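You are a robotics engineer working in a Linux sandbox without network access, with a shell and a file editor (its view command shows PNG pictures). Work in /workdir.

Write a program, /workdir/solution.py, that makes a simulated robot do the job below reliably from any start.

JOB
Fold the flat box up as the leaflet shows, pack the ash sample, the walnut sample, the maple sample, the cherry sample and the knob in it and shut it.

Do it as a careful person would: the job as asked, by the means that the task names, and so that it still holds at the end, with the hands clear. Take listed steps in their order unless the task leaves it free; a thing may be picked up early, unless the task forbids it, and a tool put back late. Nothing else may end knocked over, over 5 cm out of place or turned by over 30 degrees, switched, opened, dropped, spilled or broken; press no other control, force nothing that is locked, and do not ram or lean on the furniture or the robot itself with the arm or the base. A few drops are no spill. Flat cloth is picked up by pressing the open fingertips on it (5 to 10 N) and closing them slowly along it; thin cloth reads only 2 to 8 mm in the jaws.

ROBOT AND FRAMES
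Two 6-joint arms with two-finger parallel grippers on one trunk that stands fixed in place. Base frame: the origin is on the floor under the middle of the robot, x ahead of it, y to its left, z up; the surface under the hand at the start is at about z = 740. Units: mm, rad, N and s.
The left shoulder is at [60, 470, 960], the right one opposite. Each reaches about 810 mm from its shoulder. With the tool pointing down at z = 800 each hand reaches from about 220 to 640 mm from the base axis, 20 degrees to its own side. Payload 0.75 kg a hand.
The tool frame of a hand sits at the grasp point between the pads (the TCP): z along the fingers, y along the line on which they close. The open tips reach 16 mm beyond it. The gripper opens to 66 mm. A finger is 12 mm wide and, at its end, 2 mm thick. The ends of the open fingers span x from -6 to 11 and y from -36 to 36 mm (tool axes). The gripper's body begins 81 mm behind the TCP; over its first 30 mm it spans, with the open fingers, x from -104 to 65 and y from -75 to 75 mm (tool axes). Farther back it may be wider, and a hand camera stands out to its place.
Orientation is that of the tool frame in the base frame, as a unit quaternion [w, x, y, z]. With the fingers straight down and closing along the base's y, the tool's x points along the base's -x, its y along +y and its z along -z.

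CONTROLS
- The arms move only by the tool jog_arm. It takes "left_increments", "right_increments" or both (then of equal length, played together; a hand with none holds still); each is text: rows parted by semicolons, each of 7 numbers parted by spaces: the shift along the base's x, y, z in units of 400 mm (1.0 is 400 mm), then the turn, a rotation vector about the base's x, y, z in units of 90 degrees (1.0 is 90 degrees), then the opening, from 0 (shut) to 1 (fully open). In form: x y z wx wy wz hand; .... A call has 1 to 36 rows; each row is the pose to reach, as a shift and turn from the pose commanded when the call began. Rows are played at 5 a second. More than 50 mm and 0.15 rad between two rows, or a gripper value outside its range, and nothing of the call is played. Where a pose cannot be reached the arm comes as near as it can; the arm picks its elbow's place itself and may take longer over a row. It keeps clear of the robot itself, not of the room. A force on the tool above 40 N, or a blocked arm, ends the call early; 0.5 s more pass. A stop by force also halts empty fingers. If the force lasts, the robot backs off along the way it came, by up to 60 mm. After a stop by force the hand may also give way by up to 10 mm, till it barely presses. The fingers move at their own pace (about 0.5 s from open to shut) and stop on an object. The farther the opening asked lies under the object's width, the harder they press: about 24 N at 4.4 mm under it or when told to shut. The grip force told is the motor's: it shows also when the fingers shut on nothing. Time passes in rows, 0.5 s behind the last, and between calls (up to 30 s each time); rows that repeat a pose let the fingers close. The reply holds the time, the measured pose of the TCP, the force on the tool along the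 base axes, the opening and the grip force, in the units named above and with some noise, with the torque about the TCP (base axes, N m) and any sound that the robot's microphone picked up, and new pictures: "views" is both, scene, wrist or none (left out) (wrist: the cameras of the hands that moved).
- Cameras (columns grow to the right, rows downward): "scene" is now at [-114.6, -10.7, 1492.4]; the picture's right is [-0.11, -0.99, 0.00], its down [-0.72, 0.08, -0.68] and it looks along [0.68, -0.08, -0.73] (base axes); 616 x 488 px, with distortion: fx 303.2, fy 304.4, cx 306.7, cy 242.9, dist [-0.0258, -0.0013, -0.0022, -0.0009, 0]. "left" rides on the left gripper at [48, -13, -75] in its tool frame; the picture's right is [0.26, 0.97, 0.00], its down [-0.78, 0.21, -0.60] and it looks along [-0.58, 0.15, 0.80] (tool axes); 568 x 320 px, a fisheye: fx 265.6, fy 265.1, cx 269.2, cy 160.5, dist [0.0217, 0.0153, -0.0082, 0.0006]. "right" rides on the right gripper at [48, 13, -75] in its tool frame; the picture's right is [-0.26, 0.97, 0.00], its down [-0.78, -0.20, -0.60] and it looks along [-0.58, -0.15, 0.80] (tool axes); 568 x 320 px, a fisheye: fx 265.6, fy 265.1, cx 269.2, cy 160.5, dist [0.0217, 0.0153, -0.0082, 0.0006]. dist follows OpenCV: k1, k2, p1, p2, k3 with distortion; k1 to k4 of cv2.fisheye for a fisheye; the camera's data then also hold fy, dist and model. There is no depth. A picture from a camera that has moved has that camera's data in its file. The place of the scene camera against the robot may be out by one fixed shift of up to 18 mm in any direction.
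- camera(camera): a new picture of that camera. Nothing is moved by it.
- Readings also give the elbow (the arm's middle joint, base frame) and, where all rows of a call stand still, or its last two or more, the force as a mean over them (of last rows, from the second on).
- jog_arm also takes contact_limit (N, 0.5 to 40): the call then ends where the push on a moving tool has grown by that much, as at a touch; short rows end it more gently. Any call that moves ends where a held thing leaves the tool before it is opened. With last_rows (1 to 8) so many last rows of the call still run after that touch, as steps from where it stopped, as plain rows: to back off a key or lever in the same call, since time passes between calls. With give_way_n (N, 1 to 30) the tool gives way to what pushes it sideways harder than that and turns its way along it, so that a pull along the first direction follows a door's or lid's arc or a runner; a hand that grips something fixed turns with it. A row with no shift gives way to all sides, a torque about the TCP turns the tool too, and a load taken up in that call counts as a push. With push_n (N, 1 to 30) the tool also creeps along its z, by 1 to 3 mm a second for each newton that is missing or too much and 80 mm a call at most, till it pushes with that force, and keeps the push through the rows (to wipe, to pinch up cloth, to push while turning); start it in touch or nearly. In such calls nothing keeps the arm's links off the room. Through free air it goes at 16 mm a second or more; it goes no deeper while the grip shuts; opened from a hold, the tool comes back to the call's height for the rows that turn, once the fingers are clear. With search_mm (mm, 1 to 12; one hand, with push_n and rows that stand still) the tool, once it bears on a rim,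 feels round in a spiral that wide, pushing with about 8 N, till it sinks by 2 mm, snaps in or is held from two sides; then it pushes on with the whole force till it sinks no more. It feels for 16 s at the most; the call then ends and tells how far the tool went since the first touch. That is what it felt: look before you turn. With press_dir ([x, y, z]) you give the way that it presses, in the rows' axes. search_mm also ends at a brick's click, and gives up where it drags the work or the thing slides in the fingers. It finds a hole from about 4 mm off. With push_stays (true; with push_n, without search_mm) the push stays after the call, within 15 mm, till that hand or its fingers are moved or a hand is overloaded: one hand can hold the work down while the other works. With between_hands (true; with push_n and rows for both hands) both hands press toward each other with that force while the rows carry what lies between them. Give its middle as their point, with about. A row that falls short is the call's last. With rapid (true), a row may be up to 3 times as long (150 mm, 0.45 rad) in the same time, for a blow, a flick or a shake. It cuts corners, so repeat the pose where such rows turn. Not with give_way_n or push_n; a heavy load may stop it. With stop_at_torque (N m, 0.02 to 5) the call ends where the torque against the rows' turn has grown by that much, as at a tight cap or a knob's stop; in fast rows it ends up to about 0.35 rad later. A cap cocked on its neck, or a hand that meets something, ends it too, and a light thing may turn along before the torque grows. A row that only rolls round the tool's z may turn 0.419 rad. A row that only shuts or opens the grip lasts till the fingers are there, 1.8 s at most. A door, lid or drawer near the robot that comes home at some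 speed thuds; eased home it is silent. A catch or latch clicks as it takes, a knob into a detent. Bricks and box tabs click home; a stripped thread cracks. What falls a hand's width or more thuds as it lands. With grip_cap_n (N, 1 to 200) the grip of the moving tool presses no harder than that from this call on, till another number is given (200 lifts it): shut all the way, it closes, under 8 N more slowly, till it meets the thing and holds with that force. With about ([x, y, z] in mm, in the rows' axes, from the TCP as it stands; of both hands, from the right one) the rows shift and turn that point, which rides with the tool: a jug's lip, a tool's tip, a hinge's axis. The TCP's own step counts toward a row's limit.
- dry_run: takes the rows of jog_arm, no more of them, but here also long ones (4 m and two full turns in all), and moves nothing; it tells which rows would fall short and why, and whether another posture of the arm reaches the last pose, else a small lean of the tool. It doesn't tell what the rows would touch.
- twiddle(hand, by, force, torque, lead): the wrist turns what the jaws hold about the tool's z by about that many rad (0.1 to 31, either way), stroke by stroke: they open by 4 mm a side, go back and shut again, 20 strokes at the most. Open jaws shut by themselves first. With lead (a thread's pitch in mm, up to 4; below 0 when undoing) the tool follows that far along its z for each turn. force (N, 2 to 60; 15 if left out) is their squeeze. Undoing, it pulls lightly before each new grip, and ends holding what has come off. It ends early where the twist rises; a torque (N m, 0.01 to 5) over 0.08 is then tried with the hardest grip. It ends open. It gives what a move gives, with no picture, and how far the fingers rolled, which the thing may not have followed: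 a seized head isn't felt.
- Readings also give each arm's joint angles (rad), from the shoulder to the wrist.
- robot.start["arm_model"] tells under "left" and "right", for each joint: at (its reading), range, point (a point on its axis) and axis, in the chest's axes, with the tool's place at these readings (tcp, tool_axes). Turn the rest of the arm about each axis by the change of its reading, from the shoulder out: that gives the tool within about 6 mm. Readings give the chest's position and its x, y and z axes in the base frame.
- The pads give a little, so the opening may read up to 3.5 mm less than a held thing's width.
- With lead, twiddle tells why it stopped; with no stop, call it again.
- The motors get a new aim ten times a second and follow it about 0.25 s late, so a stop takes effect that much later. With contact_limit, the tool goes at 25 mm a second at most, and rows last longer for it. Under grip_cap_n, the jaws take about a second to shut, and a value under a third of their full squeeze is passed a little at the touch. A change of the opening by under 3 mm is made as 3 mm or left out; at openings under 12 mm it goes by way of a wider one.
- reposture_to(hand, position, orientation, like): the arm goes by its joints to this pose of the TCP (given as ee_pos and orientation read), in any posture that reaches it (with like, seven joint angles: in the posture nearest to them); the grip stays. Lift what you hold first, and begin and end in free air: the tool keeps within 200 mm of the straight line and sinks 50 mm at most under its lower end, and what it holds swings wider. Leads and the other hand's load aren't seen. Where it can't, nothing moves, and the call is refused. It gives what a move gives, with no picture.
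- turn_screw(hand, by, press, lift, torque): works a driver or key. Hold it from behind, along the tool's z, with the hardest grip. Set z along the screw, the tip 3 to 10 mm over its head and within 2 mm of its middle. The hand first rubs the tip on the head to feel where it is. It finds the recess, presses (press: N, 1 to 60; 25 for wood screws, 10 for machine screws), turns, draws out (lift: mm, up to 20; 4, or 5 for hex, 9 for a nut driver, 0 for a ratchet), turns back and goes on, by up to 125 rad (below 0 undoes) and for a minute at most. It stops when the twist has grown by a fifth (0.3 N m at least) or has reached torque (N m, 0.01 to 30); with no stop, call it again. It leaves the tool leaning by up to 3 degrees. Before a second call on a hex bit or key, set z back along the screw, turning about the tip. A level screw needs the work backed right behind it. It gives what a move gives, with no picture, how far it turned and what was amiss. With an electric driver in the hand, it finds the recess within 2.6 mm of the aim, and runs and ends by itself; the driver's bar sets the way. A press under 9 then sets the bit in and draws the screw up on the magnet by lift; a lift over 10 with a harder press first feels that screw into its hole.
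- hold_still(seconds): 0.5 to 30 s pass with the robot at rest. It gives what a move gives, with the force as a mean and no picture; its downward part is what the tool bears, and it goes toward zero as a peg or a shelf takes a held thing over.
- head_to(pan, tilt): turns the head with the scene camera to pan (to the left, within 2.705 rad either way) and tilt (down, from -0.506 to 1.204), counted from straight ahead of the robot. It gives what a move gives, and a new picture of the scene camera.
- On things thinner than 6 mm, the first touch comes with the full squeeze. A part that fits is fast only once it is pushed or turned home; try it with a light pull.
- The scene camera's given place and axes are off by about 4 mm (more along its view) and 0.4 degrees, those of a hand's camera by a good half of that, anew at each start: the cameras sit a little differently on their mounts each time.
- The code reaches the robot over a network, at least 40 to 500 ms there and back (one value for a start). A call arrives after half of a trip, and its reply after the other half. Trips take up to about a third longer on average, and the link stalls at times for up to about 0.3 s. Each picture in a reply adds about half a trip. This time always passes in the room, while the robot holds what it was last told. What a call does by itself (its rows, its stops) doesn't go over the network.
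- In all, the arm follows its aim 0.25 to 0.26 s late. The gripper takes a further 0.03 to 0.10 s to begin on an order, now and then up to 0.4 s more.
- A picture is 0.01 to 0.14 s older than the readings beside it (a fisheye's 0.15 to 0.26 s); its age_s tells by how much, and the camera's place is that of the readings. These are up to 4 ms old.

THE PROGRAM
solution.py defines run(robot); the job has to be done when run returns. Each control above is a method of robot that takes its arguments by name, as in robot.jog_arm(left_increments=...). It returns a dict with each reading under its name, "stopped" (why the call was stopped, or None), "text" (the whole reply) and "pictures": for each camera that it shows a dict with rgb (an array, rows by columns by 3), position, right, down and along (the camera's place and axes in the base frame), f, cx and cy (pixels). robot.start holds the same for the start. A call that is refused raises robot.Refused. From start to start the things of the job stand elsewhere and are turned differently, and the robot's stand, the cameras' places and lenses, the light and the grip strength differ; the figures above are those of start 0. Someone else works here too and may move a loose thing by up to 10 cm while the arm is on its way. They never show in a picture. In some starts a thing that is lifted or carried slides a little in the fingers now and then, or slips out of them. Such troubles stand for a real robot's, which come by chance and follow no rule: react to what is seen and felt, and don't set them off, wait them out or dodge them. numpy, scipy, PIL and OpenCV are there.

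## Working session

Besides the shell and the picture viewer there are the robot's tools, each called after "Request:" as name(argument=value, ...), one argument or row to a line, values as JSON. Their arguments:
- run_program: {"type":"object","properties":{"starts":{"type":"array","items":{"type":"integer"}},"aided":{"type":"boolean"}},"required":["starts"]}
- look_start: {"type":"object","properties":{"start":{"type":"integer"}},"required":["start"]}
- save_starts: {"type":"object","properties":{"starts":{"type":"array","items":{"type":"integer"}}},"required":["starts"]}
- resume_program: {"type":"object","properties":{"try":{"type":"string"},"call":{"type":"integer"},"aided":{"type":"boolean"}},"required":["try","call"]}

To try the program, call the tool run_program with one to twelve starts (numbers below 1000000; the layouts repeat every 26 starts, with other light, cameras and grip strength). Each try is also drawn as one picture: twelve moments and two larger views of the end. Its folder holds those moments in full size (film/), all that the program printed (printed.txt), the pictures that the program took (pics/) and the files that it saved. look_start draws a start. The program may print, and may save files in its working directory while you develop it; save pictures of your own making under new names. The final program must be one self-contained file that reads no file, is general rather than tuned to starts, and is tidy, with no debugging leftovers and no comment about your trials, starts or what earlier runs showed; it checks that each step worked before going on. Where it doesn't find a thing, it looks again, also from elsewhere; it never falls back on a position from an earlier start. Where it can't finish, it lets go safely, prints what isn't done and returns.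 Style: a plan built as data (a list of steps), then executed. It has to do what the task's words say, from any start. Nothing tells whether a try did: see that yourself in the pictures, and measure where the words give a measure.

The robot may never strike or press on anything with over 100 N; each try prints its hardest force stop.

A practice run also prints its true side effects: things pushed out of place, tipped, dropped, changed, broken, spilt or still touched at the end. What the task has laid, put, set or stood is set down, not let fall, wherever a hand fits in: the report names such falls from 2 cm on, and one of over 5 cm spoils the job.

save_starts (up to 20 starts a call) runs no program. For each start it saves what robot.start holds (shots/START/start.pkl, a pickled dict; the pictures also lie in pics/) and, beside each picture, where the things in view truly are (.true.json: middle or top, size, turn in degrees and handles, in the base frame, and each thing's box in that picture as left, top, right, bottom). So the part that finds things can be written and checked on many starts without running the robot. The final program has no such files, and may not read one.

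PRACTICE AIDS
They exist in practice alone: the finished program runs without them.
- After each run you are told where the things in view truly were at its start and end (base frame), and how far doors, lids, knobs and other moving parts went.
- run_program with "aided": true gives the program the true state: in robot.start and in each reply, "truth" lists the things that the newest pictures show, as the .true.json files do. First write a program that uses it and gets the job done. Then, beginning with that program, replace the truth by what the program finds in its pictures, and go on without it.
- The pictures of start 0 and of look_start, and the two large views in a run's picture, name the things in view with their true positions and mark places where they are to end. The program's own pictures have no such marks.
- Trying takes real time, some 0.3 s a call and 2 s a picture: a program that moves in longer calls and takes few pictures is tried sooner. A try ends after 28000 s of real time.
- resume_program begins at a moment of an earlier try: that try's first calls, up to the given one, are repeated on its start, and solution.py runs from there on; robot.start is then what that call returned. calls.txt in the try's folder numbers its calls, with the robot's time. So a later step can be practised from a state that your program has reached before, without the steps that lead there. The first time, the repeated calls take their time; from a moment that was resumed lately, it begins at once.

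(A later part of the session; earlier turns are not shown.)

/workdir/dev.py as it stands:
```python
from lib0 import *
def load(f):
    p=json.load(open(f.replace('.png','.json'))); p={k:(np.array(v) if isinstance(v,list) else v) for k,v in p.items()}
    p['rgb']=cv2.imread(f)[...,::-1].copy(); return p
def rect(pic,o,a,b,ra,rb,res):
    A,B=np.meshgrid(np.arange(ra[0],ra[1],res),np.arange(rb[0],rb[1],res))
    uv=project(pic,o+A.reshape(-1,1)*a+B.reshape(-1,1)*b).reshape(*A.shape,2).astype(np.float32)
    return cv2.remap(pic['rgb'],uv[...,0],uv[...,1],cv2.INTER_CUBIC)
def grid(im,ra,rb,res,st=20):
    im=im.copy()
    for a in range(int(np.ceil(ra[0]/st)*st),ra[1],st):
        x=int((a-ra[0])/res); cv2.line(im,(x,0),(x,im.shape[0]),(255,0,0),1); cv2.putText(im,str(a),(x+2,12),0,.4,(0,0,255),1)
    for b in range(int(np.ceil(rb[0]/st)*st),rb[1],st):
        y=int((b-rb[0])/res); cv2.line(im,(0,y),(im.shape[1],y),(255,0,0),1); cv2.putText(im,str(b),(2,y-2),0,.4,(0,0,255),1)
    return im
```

```bash
cd /workdir && cat src/p1.py src/p2.py
```

```text
"""Fold a flat mailer box, pack four wood samples and a knob in it, and shut it.

The program finds the blank, calibrates both arms against its outline, clears a place to work,
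and then runs PLAN. Card springs back, so every crease that has to stand is bent well past its
angle. Each step looks first, checks its result, and is tried again after a setback.

Lengths are in mm, forces in N, joint angles in rad and all other angles in degrees. The box has
its own axes: u across it, away from the robot, and v from the lid toward the front wall.
"""
import re
from collections import namedtuple

import cv2
import numpy as np
from scipy.spatial import cKDTree
from scipy.spatial.transform import Rotation

X, Y, Z = np.eye(3)
NO_FORCE = np.zeros(3)
TABLE = 740.0


class Setback(Exception):
    """A step did not go as planned."""


# ---------------------------------------------------------------- geometry

def sin(angle):
    return np.sin(np.radians(angle))


def cos(angle):
    return np.cos(np.radians(angle))


def heading(v):
    return np.degrees(np.arctan2(v[1], v[0]))


def wrap(angle, period=360):
    return (angle + period / 2) % period - period / 2


def norm(v):
    return np.linalg.norm(v, axis=-1)


def unit(v):
    return v / np.maximum(norm(v), 1e-9)[..., None]


def spin(vector):
    """The matrix of a rotation vector in rad."""
    return cv2.Rodrigues(np.array(vector, float))[0]


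def about(axis, angle):
    return spin(axis * np.radians(angle))


def turn(end, start):
    """The rotation vector that takes one orientation to another."""
    return Rotation.from_matrix(end @ start.T).as_rotvec()


def frame(fingers, closing):
    """The tool's axes from the way its fingers point and the line on which they close."""
    z = unit(fingers)
    y = unit(closing - z * (closing @ z))
    return np.column_stack([np.cross(y, z), y, z])


def pointing(azimuth, tilt=0, roll=0):
    """A tool whose fingers point toward an azimuth, tilted from straight down."""
    return about(Z, azimuth) @ about(Y, 180 - tilt) @ about(Z, roll)


def leaning(closing, side, tilt, toe=0, roll=1):
    """A tool that leans to one side; toe turns its tips toward the closing direction."""
    z = -Z * cos(tilt) - side * sin(tilt)
    return frame(z * cos(toe) + closing * sin(toe), roll * (closing * cos(toe) - z * sin(toe)))


def raised(outward, angle):
    """The way along a panel that lay flat toward outward and has been raised by an angle."""
    return outward * cos(angle) + Z * sin(angle)


# ---------------------------------------------------------------- the things

def mirrored(half):
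    return half + [(-u, v) for u, v in half[::-1]]


def box_layout():
    """Each panel of the blank: its parent, a point on its crease, its outward way, its outline."""
    panels = {
        "base": (None, None, None, mirrored([(91.5, 91.5), (91.5, -91.5)])),
        "front wall": ("base", (0, 91.5), (0, 1), mirrored([(90, 142.5), (90, 91.5)])),
        "wall top": ("front wall", (0, 142.5), (0, 1), mirrored([(89, 150), (89, 142.5)])),
        "inner wall": ("wall top", (0, 150), (0, 1), mirrored([(86.1, 198.5), (88.5, 150)])),
        "back wall": ("base", (0, -91.5), (0, -1), mirrored([(90, -91.5), (90, -142.8)])),
        "lid": ("back wall", (0, -142.8), (0, -1), mirrored([(87, -142.8), (87, -316)])),
        "flap": ("lid", (0, -316), (0, -1), mirrored([(81.5, -316), (70, -357.8)]))}
    side = [(91.5, 88.3), (142.5, 88.3), (142.5, -88.3), (91.5, -88.3)]
    ear = [(95.5, 88.3), (95.5, 147.8), (130.4, 147.8), (140.5, 127.5), (140.5, 88.3)]
    wing = [(87, -147.2), (104.4, -157.3), (116.6, -172.1), (129.3, -196.2), (129.3, -292.2),
            (87, -314.5)]
    tab = [(33, 198.5), (33, 201.5), (67, 201.5), (67, 198.5)]
    for name, s in (("near", -1), ("far", 1)):
        panels[f"{name} side"] = ("base", (91.5 * s, 0), (s, 0), np.multiply(side, (s, 1)))
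        panels[f"{name} wing"] = ("lid", (87 * s, 0), (s, 0), np.multiply(wing, (s, 1)))
        panels[f"{name} tab"] = ("inner wall", (0, 198.5), (0, 1), np.multiply(tab, (s, 1)))
        for end, t in (("front", 1), ("back", -1)):
            panels[f"{name} {end} ear"] = (f"{name} side", (0, 88.3 * t), (0, t),
                                           np.multiply(ear, (s, t)))
    return panels


PANELS = box_layout()


class Prism:
    """A convex outline with a thickness, with points along its rims and over its top."""

    def __init__(self, outline, thickness, spacing):
        corners = np.array(outline, float)
        sides = np.roll(corners, -1, axis=0) - corners
        normals = unit(sides[:, ::-1] * [1, -1])
        normals *= np.sign(((corners - corners.mean(0)) * normals).sum(1))[:, None]
        half = thickness / 2
        self.normals = np.vstack([np.c_[normals, np.zeros(len(corners))], Z, -Z])
        self.offsets = np.r_[(corners * normals).sum(1), half, half]
        rim = [(*(corner + side * (k + 0.5) / n), z, *unit(side), 0)
               for corner, side in zip(corners, sides)
               for n in [max(1, int(norm(side) / spacing))] for k in range(n) for z in (half, -half)]
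        self.rim, self.along = np.hsplit(np.array(rim), 2)
        axes = [np.arange(lo + spacing / 2, hi, spacing * 2) for lo, hi in
                zip(corners.min(0), corners.max(0))]
        grid = np.array([(u, v, half) for u in axes[0] for v in axes[1]]).reshape(-1, 3)
        self.top = grid[(grid @ self.normals[:-2].T < self.offsets[:-2]).all(1)]

    def hit(self, origin, rays):
        """Which rays, in the prism's own axes, pass through it."""
        slope = rays @ self.normals.T + 1e-12
        depth = (self.offsets - self.normals @ origin) / slope
        entry = np.where(slope < 0, depth, 0).max(1)
        return np.maximum(entry, 0) < np.where(slope > 0, depth, np.inf).min(1)


class Body:
    """Prisms that lie on the table at a pose: x, y and yaw."""
    warmth = 0.11

    def __init__(self, name, prisms=None):
        self.name, self.prisms = name, prisms
        self.pose, self.floor = np.zeros(3), TABLE

    @property
    def axes(self):
        return about(Z, self.pose[2])

    def at(self, u, v, height=0):
        return np.array([*self.pose[:2], self.floor]) + self.axes @ [u, v, height]

    def local(self, point):
        return (point - self.at(0, 0)) @ self.axes

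    def hit(self, origin, rays, names=None):
        hit = np.zeros(len(rays), bool)
        for name, (axes, shift) in self.places().items():
            if names is None or name in names:
                hit |= self.prisms[name].hit((origin - shift) @ axes, rays @ axes)
        return hit

    def rims(self):
        """Points along all rims, and the way each rim runs there."""
        placed = [(self.prisms[name], *place) for name, place in self.places().items()]
        return (np.vstack([shift + prism.rim @ axes.T for prism, axes, shift in placed]),
                np.vstack([prism.along @ axes.T for prism, axes, shift in placed]))

    def surface(self):
        return np.vstack([shift + self.prisms[name].top @ axes.T
                          for name, (axes, shift) in self.places().items()])


class Box(Body):
    def __init__(self):
        super().__init__("box", {name: Prism(panel[3], 3, 6) for name, panel in PANELS.items()})
        self.angles = dict.fromkeys(PANELS, 0.0)

    def places(self):
        places = {"base": (self.axes, self.at(0, 0, 1.5))}
        for name, (parent, crease, outward, _) in PANELS.items():
            if parent:
                axes, shift = places[parent]
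                fold = about(np.array([outward[1], -outward[0], 0.0]), self.angles[name])
                crease = np.array([*crease, 0.0])
                places[name] = (axes @ fold, shift + axes @ (crease - fold @ crease))
        return places


class Thing(Body):
    """A sample or the knob, in tiers of length, width, bottom and top. Its u axis is its long
    way; the fingers close across that."""
    warmth = 0.05

    def __init__(self, name, tiers):
        self.tiers, self.seen, self.packed = tiers, False, False
        length, self.width, _, self.height = tiers[-1]
        self.round = length == self.width
        super().__init__(name, {k: Prism(self.outline(*tier[:2]), tier[3] - tier[2], 3)
                                for k, tier in enumerate(tiers)})
        self.ring = Prism(self.outline(length + 22, self.width + 22), 0, 6).rim[::2] + Z * self.height / 2

    def outline(self, length, width):
        if self.round:
            return [(width / 2 * cos(a), width / 2 * sin(a)) for a in range(0, 360, 15)]
        return mirrored([(length / 2, width / 2), (length / 2, -width / 2)])

    def places(self):
        return {k: (self.axes, self.at(0, 0, (tier[2] + tier[3]) / 2)) for k, tier in enumerate(self.tiers)}
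# ---------------------------------------------------------------- the arms

SIDE = {"left": 1, "right": -1}
LOWEST = np.array([-3.054, -1.815, 0.035, -3.054, -1.832, -3.054])
HIGHEST = np.array([3.054, 1.221, 3.106, 3.054, 2.199, 3.054])
UPPER_ARM, FOREARM, HAND = np.array([59.5, 0, 300]), 300.0, 199.8
TIP = np.array([2.5, 0, 16])
STIFFNESS = np.array([65, 265, 227, 15, 72, 10])        # of the joints, N m / rad
LAG = np.array([5.5, 11, 7.5, 3, 2, 4.5]) / 1000        # behind a command, from friction
SAG = np.array([0, -17, -9, 0, -3, 0]) / 1000           # command that offsets the arm's weight
FULL_GAP = 66

# How far off the readings may be: joint offsets, a shift and a turn in the base frame, and the
# shift and turn of the hand's camera on its mount.
ARM_DOUBT = np.repeat([0.02, 0.04, 8, 0.012, 2.5, 0.004], 3)


def shoulder(name):
    return np.array([60, 470 * SIDE[name], 960.0])


def forward(name, q):
    """The TCP and the tool's axes at joint angles q."""
    s = -SIDE[name]
    axes = spin(Z * s * q[0]) @ spin(Y * q[1])
    elbow = shoulder(name) + axes @ UPPER_ARM
    axes = axes @ spin(Y * q[2])
    wrist = elbow + axes[:, 2] * FOREARM
    axes = axes @ spin(Z * s * q[3]) @ spin(Y * q[4]) @ spin(Z * s * q[5])
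    return wrist + axes[:, 2] * HAND, axes


def inverse(name, tcp, axes):
    """Joint angles for a pose, with the wrist bent down; None beyond the arm's reach."""
    s = -SIDE[name]
    w = tcp - HAND * axes[:, 2] - shoulder(name)
    upper, offset = norm(UPPER_ARM), np.arctan2(UPPER_ARM[0], UPPER_ARM[2])
    c = (w @ w - upper ** 2 - FOREARM ** 2) / (2 * upper * FOREARM)
    if abs(c) > 1:
        return None
    waist, bend = np.arctan2(w[1], w[0]), np.arccos(c)
    lift = (np.arctan2(norm(w[:2]), w[2]) - offset
            - np.arctan2(FOREARM * np.sin(bend), upper + FOREARM * c))
    m = (spin(Z * waist) @ spin(Y * (lift + bend + offset))).T @ axes
    return np.array([s * waist, lift, bend + offset, s * np.arctan2(m[1, 2], m[0, 2]),
                     np.arccos(np.clip(m[2, 2], -1, 1)), s * np.arctan2(m[2, 1], -m[2, 0])])


def true_pose(name, q, errors):
    tcp, axes = forward(name, q + errors[:6])
    return tcp + errors[6:9], spin(errors[9:12]) @ axes


def jacobian(place, q):
    return np.array([place(q + step) - place(q) for step in np.eye(6) * 1e-4]).T * 1e4


def block(*spans):
    """Points on the faces of a block."""
    ticks = [np.linspace(lo, hi, int(np.ceil((hi - lo) / 12)) + 1) for lo, hi in spans]
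    points = np.array(np.meshgrid(*ticks)).reshape(3, -1).T
    return points[np.any([np.isin(points[:, i], spans[i]) for i in range(3)], axis=0)]


GRIPPER = np.vstack([block((-25, 25), (-75, 75), (-119, -72)),
                     block((25, 65), (-30, 30), (-105, -72)),
                     block((-104, -25), (-28, 28), (-150, -100)),
                     block((-35, 35), (-35, 35), (-200, -119))])
FINGER = np.array([(x, y, 16 - d) for d in (0, 4, 9, 16, 24, 34, 46, 60, 74, 88)
                   for x in np.linspace(-2.5 - min(d, 50) * 0.49, 7.5 + min(d, 60) * 0.22, 3)
                   for y in (0, 2 + min(d, 50) * 0.49)])

Row = namedtuple("Row", "tcp axes gap q")


class Hand:
    """Queues rows for one arm. Its targets are true places of the fingertips: between them
    (finger 0), or at the inner face of one finger (1 or -1, along the tool's y). Places,
    orientations and forces are given in the axes of the body that the hand works on."""

    def __init__(self, name, reply, body):
        self.name, self.body, self.errors = name, body, np.zeros(18)
        self.rows, self.sag, self.lag = [], SAG.copy(), np.zeros(6)
        self.read(reply)
        self.q, self.gap, self.force = self.measured, self.width, NO_FORCE
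        self.command = forward(name, self.q)

    def read(self, reply):
        q = np.delete(np.array(reply[f"{self.name}_joint angles"]), 2)
        miss = reply[f"{self.name}_ee_pos"] - forward(self.name, q)[0]
        self.measured = q + np.linalg.pinv(jacobian(lambda a: forward(self.name, a)[0], q)) @ miss
        self.width = reply[f"{self.name}_finger_gap"]

    def pose(self, q, finger=0, gap=0):
        tcp, axes = true_pose(self.name, q, self.errors)
        return self.body.local(tcp + axes @ (TIP + Y * finger * gap / 2)), self.body.axes.T @ axes

    def aim(self, finger=0):
        return self.pose(self.q, finger, self.gap)

    def now(self, finger=0):
        return self.pose(self.measured, finger, self.width)[0]

    def push(self):
        """The force that the fingertips exert, judged by how far they trail their aim."""
        moves = jacobian(lambda q: self.pose(q)[0], self.q)
        compliance = moves @ (moves / STIFFNESS).T / 1000
        return self.force + np.linalg.solve(compliance, self.aim()[0] - self.now())

    def solve(self, point, axes, finger=0, gap=0):
        point, axes = self.body.at(*point), self.body.axes @ axes
        tcp = point - axes @ (TIP + Y * finger * gap / 2) - self.errors[6:9]
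        q = inverse(self.name, tcp, spin(-self.errors[9:12]) @ axes)
        if q is None or ((q - self.errors[:6] - LOWEST) * (HIGHEST - q + self.errors[:6]) < 0).any():
            raise Setback(f"the {self.name} hand cannot reach {point.round()}")
        return q - self.errors[:6]

    def reaches(self, point, axes):
        """Whether the arm takes this pose with room to spare."""
        try:
            q = self.solve(point, axes)
        except Setback:
            return False
        return q[1] < 1.15 and q[2] > 0.5 and 0.25 < q[4] < 2.1 and np.abs(q[[3, 5]]).max() < 2.9

    def outline(self, q, gap):
        """Points on the gripper, and points along the middle of the arm's links."""
        tcp, axes = true_pose(self.name, q, self.errors)
        finger = FINGER + Y * gap / 2
        root = shoulder(self.name)
        elbow = root + spin(-Z * SIDE[self.name] * q[0]) @ spin(Y * q[1]) @ UPPER_ARM
        links = np.vstack([np.linspace(tcp - HAND * axes[:, 2], elbow, 16),
                           np.linspace(elbow, root, 10)])
        return tcp + np.vstack([finger, finger * [1, -1, 1], GRIPPER]) @ axes.T, links

    def queue(self, q, gap, force, finger=0):
        """One row, commanded so far beyond q that the soft joints exert the force there."""
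        self.lag = np.clip(self.lag + (q - self.q) / 0.002, -1, 1)
        self.q, self.gap, self.force = q, gap, force
        command = q + self.sag + LAG * self.lag
        if force.any():
            command += force @ jacobian(lambda a: self.pose(a, finger, gap)[0], q) / STIFFNESS / 1000
        self.rows.append(Row(*forward(self.name, command), gap, q))

    def line(self, point=None, axes=None, gap=None, force=None, finger=0, step=8, rows=1):
        """Straight to a pose, gap and force; what is left out stays as it is."""
        (point0, axes0), gap0, force0 = self.aim(finger), self.gap, self.force
        shift = np.zeros(3) if point is None else point - point0
        twist = np.zeros(3) if axes is None else turn(axes, axes0)
        gap, force = gap0 if gap is None else gap, force0 if force is None else force
        rows = int(np.ceil(max(rows, norm(shift) / step, norm(twist) * 100 / min(step, 12))))
        for t in np.arange(1, rows + 1) / rows:
            opening = gap0 + (gap - gap0) * t
            q = self.solve(point0 + shift * t, spin(twist * t) @ axes0, finger, opening)
            self.queue(q, opening, force0 + (force - force0) * t, finger)

    def by(self, shift, **how):
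        self.line(self.aim()[0] + shift, **how)

    def swing(self, point, axes, gap=None, finger=0):
        """By the joints to a pose."""
        gap = self.gap if gap is None else gap
        self.sweep(self.solve(point, axes, finger, gap), gap)

    def sweep(self, q, gap):
        start = self.q
        poses = [forward(self.name, a) for a in np.linspace(start, q, 11)]
        rows = max(max(norm(a[0] - b[0]) / 4, norm(turn(a[1], b[1])) / 0.0125)
                   for a, b in zip(poses, poses[1:]))
        for a in np.linspace(start, q, int(max(rows, np.abs(q - start).max() / 0.2)) + 2)[1:]:
            self.queue(a, gap, NO_FORCE)


class Rig:
    """Plays the queued rows of both hands and keeps track of what has been commanded."""

    def __init__(self, robot, body):
        self.robot = robot
        self.hands = [Hand(name, robot.start, body) for name in SIDE]
        self.calls = self.clicks = 0

    def take(self, reply):
        self.calls += 1
        for hand in self.hands:
            hand.read(reply)
        self.clicks += sum(line.count("click") for line in reply["text"].splitlines()
                           if line.startswith("heard"))

    def room(self, rows):
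        """The distance between the two arms."""
        (a, links_a), (b, links_b) = [hand.outline(row.q, row.gap)
                                      for hand, row in zip(self.hands, rows)]
        a, links_a = cKDTree(a), cKDTree(links_a)
        return min(a.query(b)[0].min(), a.query(links_b)[0].min() - 40,
                   links_a.query(b)[0].min() - 40, links_a.query(links_b)[0].min() - 80)

    def play(self, hold=1, settle=False, loaded=False, **options):
        """With settle, the hands end in free air, and learn how far they rest off their aim.
        Card may leave the fingers on the way; a thing that they are loaded with may not."""
        moving = [hand for hand in self.hands if hand.rows]
        queues = [hand.rows or [Row(*hand.command, hand.gap, hand.q)] for hand in self.hands]
        count = max(len(queue) for queue in queues) + hold
        todo = [[queue[min(k, len(queue) - 1)] for queue in queues] for k in range(count)]
        for hand in moving:
            hand.rows = []
        if min(self.room(rows) for rows in todo[::-3]) < 2:
            raise Setback("the arms would meet")
        named = moving
        while todo:
            todo = self.divided(todo)
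            part, todo = todo[:36], todo[36:]
            reply = self.send(part, named, options)
            if reply["stopped"]:
                self.yielded()
                if loaded or "held thing" not in reply["stopped"]:
                    raise Setback(reply["stopped"])
                row = int(re.search(r"row (\d+)", reply["stopped"] + " row 1").group(1))
                done = min(row, len(part)) - 1
                todo, named = [part[done]] + part[done:] + todo, self.hands
        for hand in moving:
            if norm(hand.aim()[0] - hand.now()) > 45:
                raise Setback(f"the {hand.name} hand did not get where it was sent")
            if settle:
                hand.sag += (hand.q - hand.measured) * [0.8, 0.8, 0.8, 0.4, 0.6, 0.4]

    def divided(self, todo):
        """The same path in rows that are short enough for the robot."""
        short, before = [], [hand.command for hand in self.hands]
        for rows in todo:
            steps = [(a[0], a[1], b.tcp - a[0], turn(b.axes, a[1]), b) for a, b in zip(before, rows)]
            n = int(max(max(norm(step[2]) / 48, norm(step[3]) / 0.145) for step in steps)) + 1
            short += [[row._replace(tcp=tcp + shift * k / n, axes=spin(twist * k / n) @ axes)
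                       for tcp, axes, shift, twist, row in steps] for k in range(1, n + 1)]
            before = rows
        return short

    def send(self, part, named, options):
        increments = {}
        for hand, rows in zip(self.hands, zip(*part)):
            if hand in named:
                tcp, axes = hand.command
                table = [[*(row.tcp - tcp) / 400, *turn(row.axes, axes) / (np.pi / 2),
                          np.clip(row.gap / FULL_GAP, 0, 1)] for row in rows]
                increments[f"{hand.name}_increments"] = "; ".join(
                    " ".join(f"{value:.5f}" for value in line) for line in table)
        reply = self.robot.jog_arm(**increments, **options)
        for hand, row in zip(self.hands, part[-1]):
            hand.command = row[:2]
        self.take(reply)
        return reply

    def yielded(self):
        """A stop leaves both arms commanded to where they were, and those in the air sink a little."""
        for hand in self.hands:
            sunk = np.minimum(hand.sag + LAG, 0) * [0, 1, 1, 0, 0, 0] * (hand.force[2] > -8)
            hand.command = forward(hand.name, hand.measured + sunk)

    def home(self):
        """Both arms by their joints to poses clear of the table, which fixes their commands anew."""
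        for hand in self.hands:
            tcp, axes = np.array([330, 330 * SIDE[hand.name], 1050.0]), pointing(0)
            q = inverse(hand.name, tcp, axes)
            self.take(self.robot.reposture_to(
                hand=hand.name, position=tcp.tolist(), like=np.insert(q, 2, 0).tolist(),
                orientation=np.roll(Rotation.from_matrix(axes).as_quat(), 1).tolist()))
            hand.rows, hand.sag, hand.force = [], SAG.copy(), NO_FORCE
            hand.command, hand.q = (tcp, axes), q - SAG
```

```bash
cd /workdir && cat src/p3.py src/dev.py; cat mk.py lg.sh build.sh
```

```text
# ---------------------------------------------------------------- seeing

SCENE_DOUBT = np.repeat([10, 0.007], 3)     # shift and turn of the scene camera


class View:
    """A picture with the place of its camera, balanced by the table's colour in all pictures
    that this camera has taken."""

    def __init__(self, picture, hand, errors, whites):
        self.lens, self.hand = picture, hand
        self.errors = hand.errors if hand else errors
        self.told = (np.array(picture["position"], float),
                     np.column_stack([picture[axis] for axis in ("right", "down", "along")]))
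        if hand:
            self.q = hand.measured
            tcp, axes = forward(hand.name, self.q)
            self.told = (self.told[0] - tcp) @ axes, axes.T @ self.told[1]
        self.slack = np.zeros(6)
        self.slack_doubt = np.repeat([0.8, 0.003] if hand else [1.2, 0.0005], 3)
        self.place()
        rgb = cv2.GaussianBlur(picture["rgb"].astype(np.float32), (0, 0), 0.7)
        whites.append(self.white(rgb))
        self.rgb = rgb / np.median(whites, axis=0).astype(np.float32)

    def place(self):
        """Works out the camera's pose from the known errors, and this picture's own slack."""
        errors, (eye, axes) = self.errors, self.told
        eye, axes = eye + errors[-6:-3], spin(errors[-3:]) @ axes
        if self.hand:
            tcp, tool = true_pose(self.hand.name, self.q, errors)
            eye, axes = tcp + tool @ eye, tool @ axes
        self.eye, self.axes = eye - axes @ self.slack[:3], axes @ spin(-self.slack[3:])

    def on_table(self, rays):
        """Which rays end on the free part of the table."""
        x, y, _ = (self.eye + rays * ((TABLE - self.eye[2]) / np.minimum(rays[:, 2:], -1e-3))).T
        return (np.abs(x - 465) < 175) & (np.abs(y + 150) < 500)

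    def white(self, rgb):
        pixels = np.mgrid[0:rgb.shape[1]:4, 0:rgb.shape[0]:4].reshape(2, -1).T
        pixels = pixels[self.on_table(self.rays(pixels))]
        colours = np.vstack([rgb[pixels[:, 1], pixels[:, 0]], [1, 1, 1]])
        level = np.percentile(colours[:, 2], 97)
        white = colours[colours[:, 2] >= 0.76 * level]
        unclipped = white[white.max(1) < 250]
        white = unclipped if len(unclipped) > 30 else white
        return np.median(white / white[:, 2:], axis=0) * level

    def pixels(self, points):
        """Where points in the camera's own axes show."""
        (x, y, z), k = np.moveaxis(points, -1, 0), self.lens["dist"]
        if self.lens["model"] == "fisheye":
            radius = np.hypot(x, y) + 1e-9
            angle = np.minimum(np.arctan2(radius, z), 1.6)
            scale = angle * np.polyval([*k[3::-1], 1], angle ** 2) / radius
            a, b = x * scale, y * scale
        else:
            x, y = x / np.maximum(z, 1), y / np.maximum(z, 1)
            r2 = x * x + y * y
            scale = 1 + r2 * (k[0] + r2 * k[1])
            a = x * scale + 2 * k[2] * x * y + k[3] * (r2 + 2 * x * x)
            b = y * scale + 2 * k[3] * x * y + k[2] * (r2 + 2 * y * y)
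        return np.stack([a * self.lens["f"] + self.lens["cx"],
                         b * self.lens["fy"] + self.lens["cy"]], axis=-1)

    def project(self, points):
        return self.pixels((points - self.eye) @ self.axes)

    def rays(self, pixels):
        lens = self.lens
        if len(pixels) == 0:
            return np.zeros((0, 3))
        matrix = np.array([[lens["f"], 0, lens["cx"]], [0, lens["fy"], lens["cy"]], [0, 0, 1]])
        undistort = cv2.fisheye.undistortPoints if lens["model"] == "fisheye" else cv2.undistortPoints
        flat = undistort(np.array(pixels, float).reshape(-1, 1, 2), matrix, np.array(lens["dist"]))
        return np.c_[flat[:, 0], np.ones(len(flat))] @ self.axes.T

    def inside(self, pixels, margin=0):
        return ((pixels >= margin) & (pixels < np.array(self.rgb.shape[1::-1]) - 1 - margin)).all(-1)

    def evidence(self, body):
        """A map that is 1 where the body's material shows, -1 on the table, and 0 on the arms."""
        return np.subtract(*classify(self.rgb, body.warmth), dtype=np.float32)

    def sample(self, image, points):
        pixels = self.project(points)
        inside = self.inside(pixels)
        index = np.rint(pixels * inside[..., None]).astype(int)
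        return image[index[..., 1], index[..., 0]] * inside


def classify(rgb, warmth):
    """Which balanced colours are card or wood, and which are the table."""
    red, blue = rgb[..., 0], rgb[..., 2]
    warm = (red - blue) / (red + blue + 0.02)
    return (warm > warmth) & (red > 0.17), (np.abs(warm) < 0.7 * warmth) & (blue > 0.42)


def edges(view, body, reach):
    """Looks for the body's silhouette up to reach pixels from where it should be.

    Returns the rim points that were found, their pixels, the silhouette's normals there, and
    the number of points at which the picture plainly disagrees."""
    points, along = body.rims()
    pixels = view.project(points)
    normals = unit((view.project(points + along) - pixels)[:, ::-1] * [1, -1])
    index = np.nonzero(view.inside(pixels, 4))[0]

    def covered(offset):
        return body.hit(view.eye, view.rays(pixels[index] + normals[index] * offset))

    ahead, behind = covered(0.2), covered(-0.2)
    normals[index[ahead]] *= -1
    index = index[ahead != behind]
    index = index[~covered(4) & covered(-3)]
    pixels, normals = pixels[index], normals[index]
    if len(index) == 0:
        return index, pixels, normals, 0
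    offsets = np.arange(-reach - 3, reach + 3.1, 0.5)
    lines = (pixels[:, None] + normals[:, None] * offsets[:, None]).astype(np.float32)
    colours = cv2.remap(view.rgb, lines[..., 0], lines[..., 1], cv2.INTER_LINEAR)
    material, table = classify(colours, body.warmth)
    tint = colours[..., 0] - colours[..., 2]
    drop = tint[:, 4:-8] - tint[:, 8:-4]
    before, here, after = drop[:, :-2], drop[:, 1:-1], drop[:, 2:]
    valid = (here >= before) & (here > after) & material[:, 2:-12] & table[:, 13:-1]
    best = np.argmax(here * valid / (1 + (offsets[7:-7] / reach) ** 2), axis=1)
    row = np.arange(len(index))
    found = valid[row, best] & (here[row, best] > 0.02)
    bulge = np.minimum(before - 2 * here + after, -1e-9)[row, best]
    shift = offsets[7:-7][best] + 0.25 * (before - after)[row, best] / bulge
    beyond = view.on_table(view.rays(lines[:, -1]))
    wrong = ~found & (table[:, :6].all(1) | material[:, -6:].all(1) & beyond)
    return index[found], (pixels + normals * shift[:, None])[found], normals[found], wrong.sum()


def adjust(views, body, unknowns, reaches):
    """Fits the body's silhouette to the pictures.

    An unknown is an array or dict, a key into it, and how far its value may be off. Returns how
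    many points of each picture agree with the result, and how many disagree."""
    start = np.array([store[key] for store, key, _ in unknowns], float)
    doubt = np.concatenate([[u[2] for u in unknowns]] + [view.slack_doubt for view in views])
    count = len(unknowns)

    def in_cameras(found):
        points = body.rims()[0]
        for view in views:
            view.place()
        return np.vstack([(points[f[0]] - view.eye) @ view.axes for view, f in zip(views, found)])

    for reach in reaches:
        found = [edges(view, body, reach if view.hand else min(reach, 2 + reach / 4)) for view in views]
        points = in_cameras(found)
        parts = np.split(np.arange(len(points)), np.cumsum([len(f[0]) for f in found])[:-1])
        miss, slopes = np.zeros(len(points)), np.zeros((len(points), 3))
        matrix = np.zeros((len(points), len(doubt)))
        for k, (view, part, (_, pixels, normals, _)) in enumerate(zip(views, parts, found)):
            across = [((view.pixels(points[part] + step) - pixels) * normals).sum(1)
                      for step in (0, X, Y, Z)]
            miss[part], slopes[part] = across[0], np.transpose(across[1:] - across[0])
            matrix[part, count + 6 * k:count + 6 * k + 6] = np.c_[
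                slopes[part], np.cross(points[part], slopes[part])] * view.slack_doubt
        for k, (store, key, spread) in enumerate(unknowns):
            store[key] += spread / 100
            matrix[:, k] = ((in_cameras(found) - points) * slopes).sum(1) * 100
            store[key] -= spread / 100
        now = np.concatenate([[store[key] for store, key, _ in unknowns] - start]
                             + [view.slack for view in views]) / doubt
        step = np.zeros(len(doubt))
        for scale in np.geomspace(reach / 2, max(0.5, reach / 8), 6):
            weighted = matrix.T / (1 + ((miss + matrix @ step) / scale) ** 2) / (scale + 0.5) ** 2
            step = -np.linalg.solve(weighted @ matrix + np.eye(len(step)), weighted @ miss + now)
        miss, step = miss + matrix @ step, step * doubt
        for (store, key, _), change in zip(unknowns, step):
            store[key] += change
        for view, change in zip(views, step[count:].reshape(-1, 6)):
            view.slack += change
            view.place()
    agree = np.array([(np.abs(miss[part]) < 1.2).sum() for part in parts])
    return agree, np.array([len(part) + f[3] for part, f in zip(parts, found)]) - agree


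def pose_unknowns(body, shift=15, yaw=6):
    return [(body.pose, 0, shift), (body.pose, 1, shift), (body.pose, 2, yaw)]


def search(views, body, spans, step, yaws, hide=()):
    """Moves the body to the pose on a grid that fits the pictures best; returns its score.

    Small things must also have table around them, and what is in hide does not count."""
    points = body.local(body.surface())
    points = points[::len(points) // 200 + 1]
    weights = np.full(len(points), 1 / len(points))
    if isinstance(body, Thing):
        points = np.vstack([points, body.ring])
        weights = np.r_[weights, np.full(len(body.ring), -1 / len(body.ring))] / 2
    grid = np.array(np.meshgrid(*[np.arange(lo, hi + 1, step) for lo, hi in spans], body.floor))
    grid = grid.reshape(3, -1).T
    scores = np.zeros((len(yaws), len(grid)))
    for view in views:
        image = view.evidence(body)
        for other in hide:
            pixels = np.argwhere(image > 0)
            image[tuple(pixels[other.hit(view.eye, view.rays(pixels[:, ::-1]))].T)] = -1
        for score, yaw in zip(scores, yaws):
            score += view.sample(image, grid[:, None] + points @ about(Z, yaw).T) @ weights
    k, n = np.unravel_index(scores.argmax(), scores.shape)
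    body.pose[:] = *grid[n, :2], yaws[k]
    return scores[k, n] / len(views)


def around(body, shift):
    return [(value - shift, value + shift) for value in body.pose[:2]]


def align(view, box):
    """Turns and shifts an uncalibrated hand camera till the blank shows where it should.
    Returns whether it then does."""
    points = box.surface()[::3]
    image = cv2.GaussianBlur(view.evidence(box), (0, 0), 2)
    rim = box.rims()[0][::4]
    ring = rim + unit(rim - box.at(0, -80, 1.5)) * 20
    ring = ring[~np.any([box.hit(point + Z * 50, -Z[None]) for point in ring], axis=1)]
    tcp = true_pose(view.hand.name, view.q, view.errors)[0]
    best = np.zeros(3)
    for size in (0.035, 0.012):
        twists = best + size * (np.indices((7, 7, 7)).reshape(3, -1).T - 3)
        turns = Rotation.from_rotvec(-twists).as_matrix().transpose(0, 2, 1)
        on, off = [view.sample(image, tcp + (p - tcp) @ turns).mean(1) for p in (points, ring)]
        best = twists[(on - off / 2 - norm(twists) / 5).argmax()]
    view.slack[3:] = -best @ view.axes
    view.slack[:3] = -np.cross(best, view.eye - tcp) @ view.axes
    view.place()
    usual, view.slack_doubt = view.slack_doubt, np.repeat([10, 0.05], 3)
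    agree, disagree = adjust([view], box, [], (24, 12, 6, 3))
    view.slack_doubt = usual
    return agree[0] > 50 + 2 * disagree[0]


def hinge_angle(views, box, panel, angles):
    """Of the angles that explain the pictures best, the one nearest to the expected angle."""
    expected = box.angles[panel]
    carried = [panel]
    for name, (parent, *_) in PANELS.items():
        if parent in carried:
            carried.append(name)
    scores = np.zeros(len(angles))
    for view in views:
        image = view.evidence(box)
        image[::2] *= view.hand is None
        stride = 3 if view.hand else 1
        pixels = np.argwhere(image[::stride, ::stride]) * stride
        rays = view.rays(pixels[:, ::-1])
        reach = box.at(0, -80) - view.eye
        near = norm(np.cross(unit(rays), reach)) < 320
        rays, values = rays[near], image[tuple(pixels[near].T)]
        free = ~box.hit(view.eye, rays, set(PANELS) - set(carried))
        for k, box.angles[panel] in enumerate(angles):
            scores[k] += values[free] @ box.hit(view.eye, rays[free], carried)
    good = np.array(angles)[scores >= scores.max() - 0.2 * np.ptp(scores) - 8]
    box.angles[panel] = float(np.clip(expected, good.min(), good.max()))
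    return box.angles[panel]


# ---- DEV
import pickle, base64, traceback, time as _time
np.set_printoptions(precision=1, suppress=True, linewidth=220)
TN = {'right side':'near side','left side':'far side','right front ear':'near front ear','left front ear':'far front ear','right back ear':'near back ear','left back ear':'far back ear','right lid wing':'near wing','left lid wing':'far wing','lid flap':'flap'}
def _short(n): return ''.join(w[0] for w in n.split()) if ' ' in n else n
_print, _log = print, open('log.txt', 'w')
def print(*a):
    _print(*a, file=_log, flush=True); t = ' '.join(map(str, a))
    if not t.startswith((' ', 'OK')): _print(t[:150])
class Spy:
    def __init__(s, robot):
        s.r, s.Refused, s.start, s.n, s.t = robot, robot.Refused, robot.start, 0, robot.start.get('time', 0); s.A = {}; s.was = np.zeros(3); s.T = {}; s.told = {}; s.note(robot.start)
    def note(s, reply):
        s.t = reply.get('time', s.t); s.last = reply
        if any(t['name'] == 'flat box' for t in reply.get('truth', [])): s.F = {t['name']: t for t in reply['truth']}
        for t in reply.get('truth', []):
            s.T[t['name']] = t
            if 'now' in t and t['name'].startswith('flat box '): s.A[TN.get(t['name'][9:], t['name'][9:])] = t['now']
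        if reply.get('stopped'): print('   STOP', s.n, reply['stopped'][:150])
        for l in reply['text'].splitlines():
            if l.startswith('heard') or 'short' in l or 'reach' in l: print('   >>', s.n, l[:150])
    def __getattr__(s, name):
        def call(**kw):
            reply = getattr(s.r, name)(**kw); s.n += 1; s.note(reply); return reply
        return call
    def pose(s):
        t = s.F['flat box']; o = np.array(t['centre'][:2]); y = t['yaw'] + 180
        M = [((0, 0), o)]
        for k, piv, up in (('right side', (-91.5, 0), []), ('left side', (91.5, 0), []), ('front wall', (0, 91.5), []), ('back wall', (0, -91.5), []), ('lid', (0, -142.8), ['back wall']), ('lid flap', (0, -316), ['back wall', 'lid'])):
            if 'flat box ' + k in s.F and all(abs(s.A.get(n, 99)) < 3 for n in up): M.append((piv, np.array(s.F['flat box ' + k]['pivot'][:2])))
        R = about(Z, y); A = np.array([[1, 0, -(R @ [*p, 0])[1]] for p, _ in M] + [[0, 1, (R @ [*p, 0])[0]] for p, _ in M] + [[0, 0, 60]]); e = np.array([c - o - (R @ [*p, 0])[:2] for p, c in M])
        d = np.linalg.lstsq(A, np.r_[e[:, 0], e[:, 1], 0], rcond=None)[0]
        return np.array([*(o + d[:2]), wrap(y + np.degrees(d[2]))])
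    def changes(s, who=''):
        told = s.told.setdefault(who, {}); c = {k: v for k, v in s.A.items() if abs(v - told.get(k, 0)) > 1.5}; told.update(c)
        return ' '.join(f'{_short(k)}={v:.0f}' for k, v in c.items())
_look, _adjust, _sight, _put, _find, _lift, _bear = Job.look, adjust, sight, put, find_things, Crease.lift, Crease.bear_down
LASTFIT = [None]
def adjust(*a):
    LASTFIT[0] = r = _adjust(*a); return r
def _err(job):
    e = job.box.pose - job.robot.pose(); g = getattr(job, 'gauge', np.zeros(3))
    d = about(Z, g[2])[:2, :2] @ (job.box.pose[:2] - getattr(job, 'g0', job.box.pose)[:2]) - (job.box.pose[:2] - getattr(job, 'g0', job.box.pose)[:2])
    return e - g - [*d, 0]
def look(job, *hands, bent=()):
    spy = job.robot; before = job.box.pose.copy()
    try: _look(job, *hands, bent=bent)
    finally:
        if spy.T:
            off = ' '.join(f'{_short(k)} {v:.0f}/{spy.A[k]:.0f}' for k, v in job.box.angles.items() if k in spy.A and (k in bent or abs(v - spy.A[k]) > 5))
            if VERBOSE or bent or norm(_err(job)[:2]) > 2.5 or off: print(f'   look{spy.n} {"".join(h.name[0] for h in hands)} {job.box.pose} err{_err(job)} fit{LASTFIT[0][0]}/{LASTFIT[0][1]} {off}')
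        elif bent: print(f'   look{spy.n} {job.box.pose} fit{LASTFIT[0][0]}/{LASTFIT[0][1]}', {_short(k): round(job.box.angles[k]) for k in bent})
Job.look = look
def _terr(job, th):
    t = job.robot.T.get(th.name)
    if t: return np.array([*(th.pose[:2] - t['centre'][:2] - getattr(job, 'gauge', np.zeros(3))[:2]), 0 if th.round else wrap(th.pose[2] - t['yaw'] - 90, 180), t['centre'][2] - th.floor - th.height / 2, t['tilt']])
def sight(job, hand, *a):
    th = hand.body; b = _terr(job, th)
    try: _sight(job, hand, *a)
    finally:
        if VERBOSE or b is None or np.abs(_terr(job, th)).max() > 3.5: print(f'   sight{job.robot.n} {th.name} {th.pose} before{b} after{_terr(job, th)} fit{LASTFIT[0][0]}/{LASTFIT[0][1]}')
def put(job, th, *a):
    w = job.left.width
    try: _put(job, th, *a)
    finally:
        if VERBOSE or not job.robot.T or np.abs(_terr(job, th)).max() > 3.5: print(f'   put{job.robot.n} {th.name} w{w} err{_terr(job, th)}')
def lift(c, *a):
    try: _lift(c, *a)
    finally: print(f'   lift{c.job.robot.n} squeeze {c.squeeze} rest {c.rest:.0f} hinge {c.hinge} {c.job.robot.changes()}')
Crease.lift = lift
def bear(c, most):
    a = _bear(c, most); print(f'   bent{c.job.robot.n} {a:.0f} torque {c.torque:.0f} F{c.hand.force} {c.job.robot.changes()}'); return a
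Crease.bear_down = bear
_play = Rig.play
def play(rig, *a, **k):
    moving = [h for h in rig.hands if h.rows]
    try: _play(rig, *a, **k)
    finally:
        spy = rig.robot; c = spy.changes('trace'); b = ''
        if spy.T:
            b = spy.pose()
            if norm(b - spy.was) > 1.5: spy.was = b
            else: b = ''
        print(f'      {spy.n}', *[f'{h.name[0]}{h.now()} d{h.now() - h.aim()[0]} g{h.width:.0f}' for h in moving], c, b)
        if TRACE[0]:
            for cam in ('scene', 'left', 'right'):
                p = spy.camera(camera=cam)['pictures'][cam]['rgb']
Rig.play = play
TRACE = [False]
def run(robot):
    spy = Spy(robot); job = Job(spy); first = 0
    if STATES and spy.t > 1:
        first, state, calls = pickle.loads(base64.b64decode(STATES[min(STATES, key=lambda t: abs(t - spy.t))]))
        for o, d in zip([job.box, job.left, job.right, *job.things.values()], state['objects']): o.__dict__.update(d)
        job.scene_errors, job.gauge, job.g0, job.rig.clicks, job.rig.calls = state['misc']; spy.n = calls; job.whites = state.get('whites', job.whites)
        if first: job.station, job.hold = PLAN[first - 1].station, PLAN[first - 1].hold if state['held'] else None
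    for number, step in list(enumerate(PLAN))[first:min(LAST + 1, first + STEPS)]:
        TRACE[0] = number in PICS; c0 = _time.process_time()
        try: ok = carry_out(job, step)
        except Exception: print(' ' + traceback.format_exc()); print('CRASH', number, traceback.format_exc()[-300:]); return
        if number == 0 and spy.T:
            job.gauge, job.g0 = job.box.pose - spy.pose(), job.box.pose.copy(); print('   gauge', job.gauge, 'fit', LASTFIT[0][0].sum(), LASTFIT[0][1].sum())
        print(f'{"OK" if ok else "FAILED"} {number} {step.title} call {spy.n} t {spy.t} cpu {_time.process_time() - c0:.0f}', spy.changes())
        if not ok: break
        objs = [{k: v for k, v in o.__dict__.items() if k not in ('prisms', 'body')} for o in [job.box, job.left, job.right, *job.things.values()]]
        pickle.dump((number + 1, dict(objects=objs, whites=job.whites, held=job.hold is not None, misc=(job.scene_errors, getattr(job, 'gauge', np.zeros(3)), getattr(job, 'g0', np.zeros(3)), job.rig.clicks, job.rig.calls)), spy.n), open(f'state{number}.pkl', 'wb'))
import sys,glob,base64,subprocess,argparse,pickle
a=argparse.ArgumentParser(); a.add_argument('--last',type=int,default=99); a.add_argument('--steps',type=int,default=99); a.add_argument('--pics',default=''); a.add_argument('--attempts',type=int); a.add_argument('--resume',nargs=2,action='append',default=[]); a.add_argument('--extra',default=''); a=a.parse_args()
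subprocess.run(['./build.sh','src/dev.py']+a.extra.split()); st={}
for run,k in a.resume:
    d=open(f'runs/{run}/state{k}.pkl','rb').read(); n=pickle.loads(d)[2]; t=[float(l.split()[1]) for l in open(f'runs/{run}/calls.txt') if l.split()[0]==str(n)][0]
    st[t]=base64.b64encode(d); print('resume',run,'call',n,'t',t)
open('solution.py','a').write(f'\nSTATES={st!r}\nLAST={a.last}\nSTEPS={a.steps}\nPICS=[{a.pics}]\nVERBOSE=False\n'+(f'ATTEMPTS={a.attempts}\n' if a.attempts else ''))
#!/bin/sh
# lg.sh RUN FROM TO : log lines of steps FROM..TO, holder readings dropped
awk -v a=$2 -v b=$3 'BEGIN{k=-1} {L[n++]=$0} /^(OK|FAILED) /{k=$2; if(k>=a&&k<=b) for(i=0;i<n;i++) print L[i]; n=0} END{if(k<b) for(i=0;i<n;i++) print L[i]}' runs/$1/log.txt | sed -E 's/ +/ /g; s/\[ /[/g; s/ \]/]/g; s/([0-9])\.([] ])/\1\2/g' | cut -c1-${W:-130}
#!/bin/sh
cd /workdir; (cat src/p1.py; echo; echo; cat src/p2.py; echo; echo; cat src/p3.py src/p4.py src/p5.py "$@") > solution.py
```

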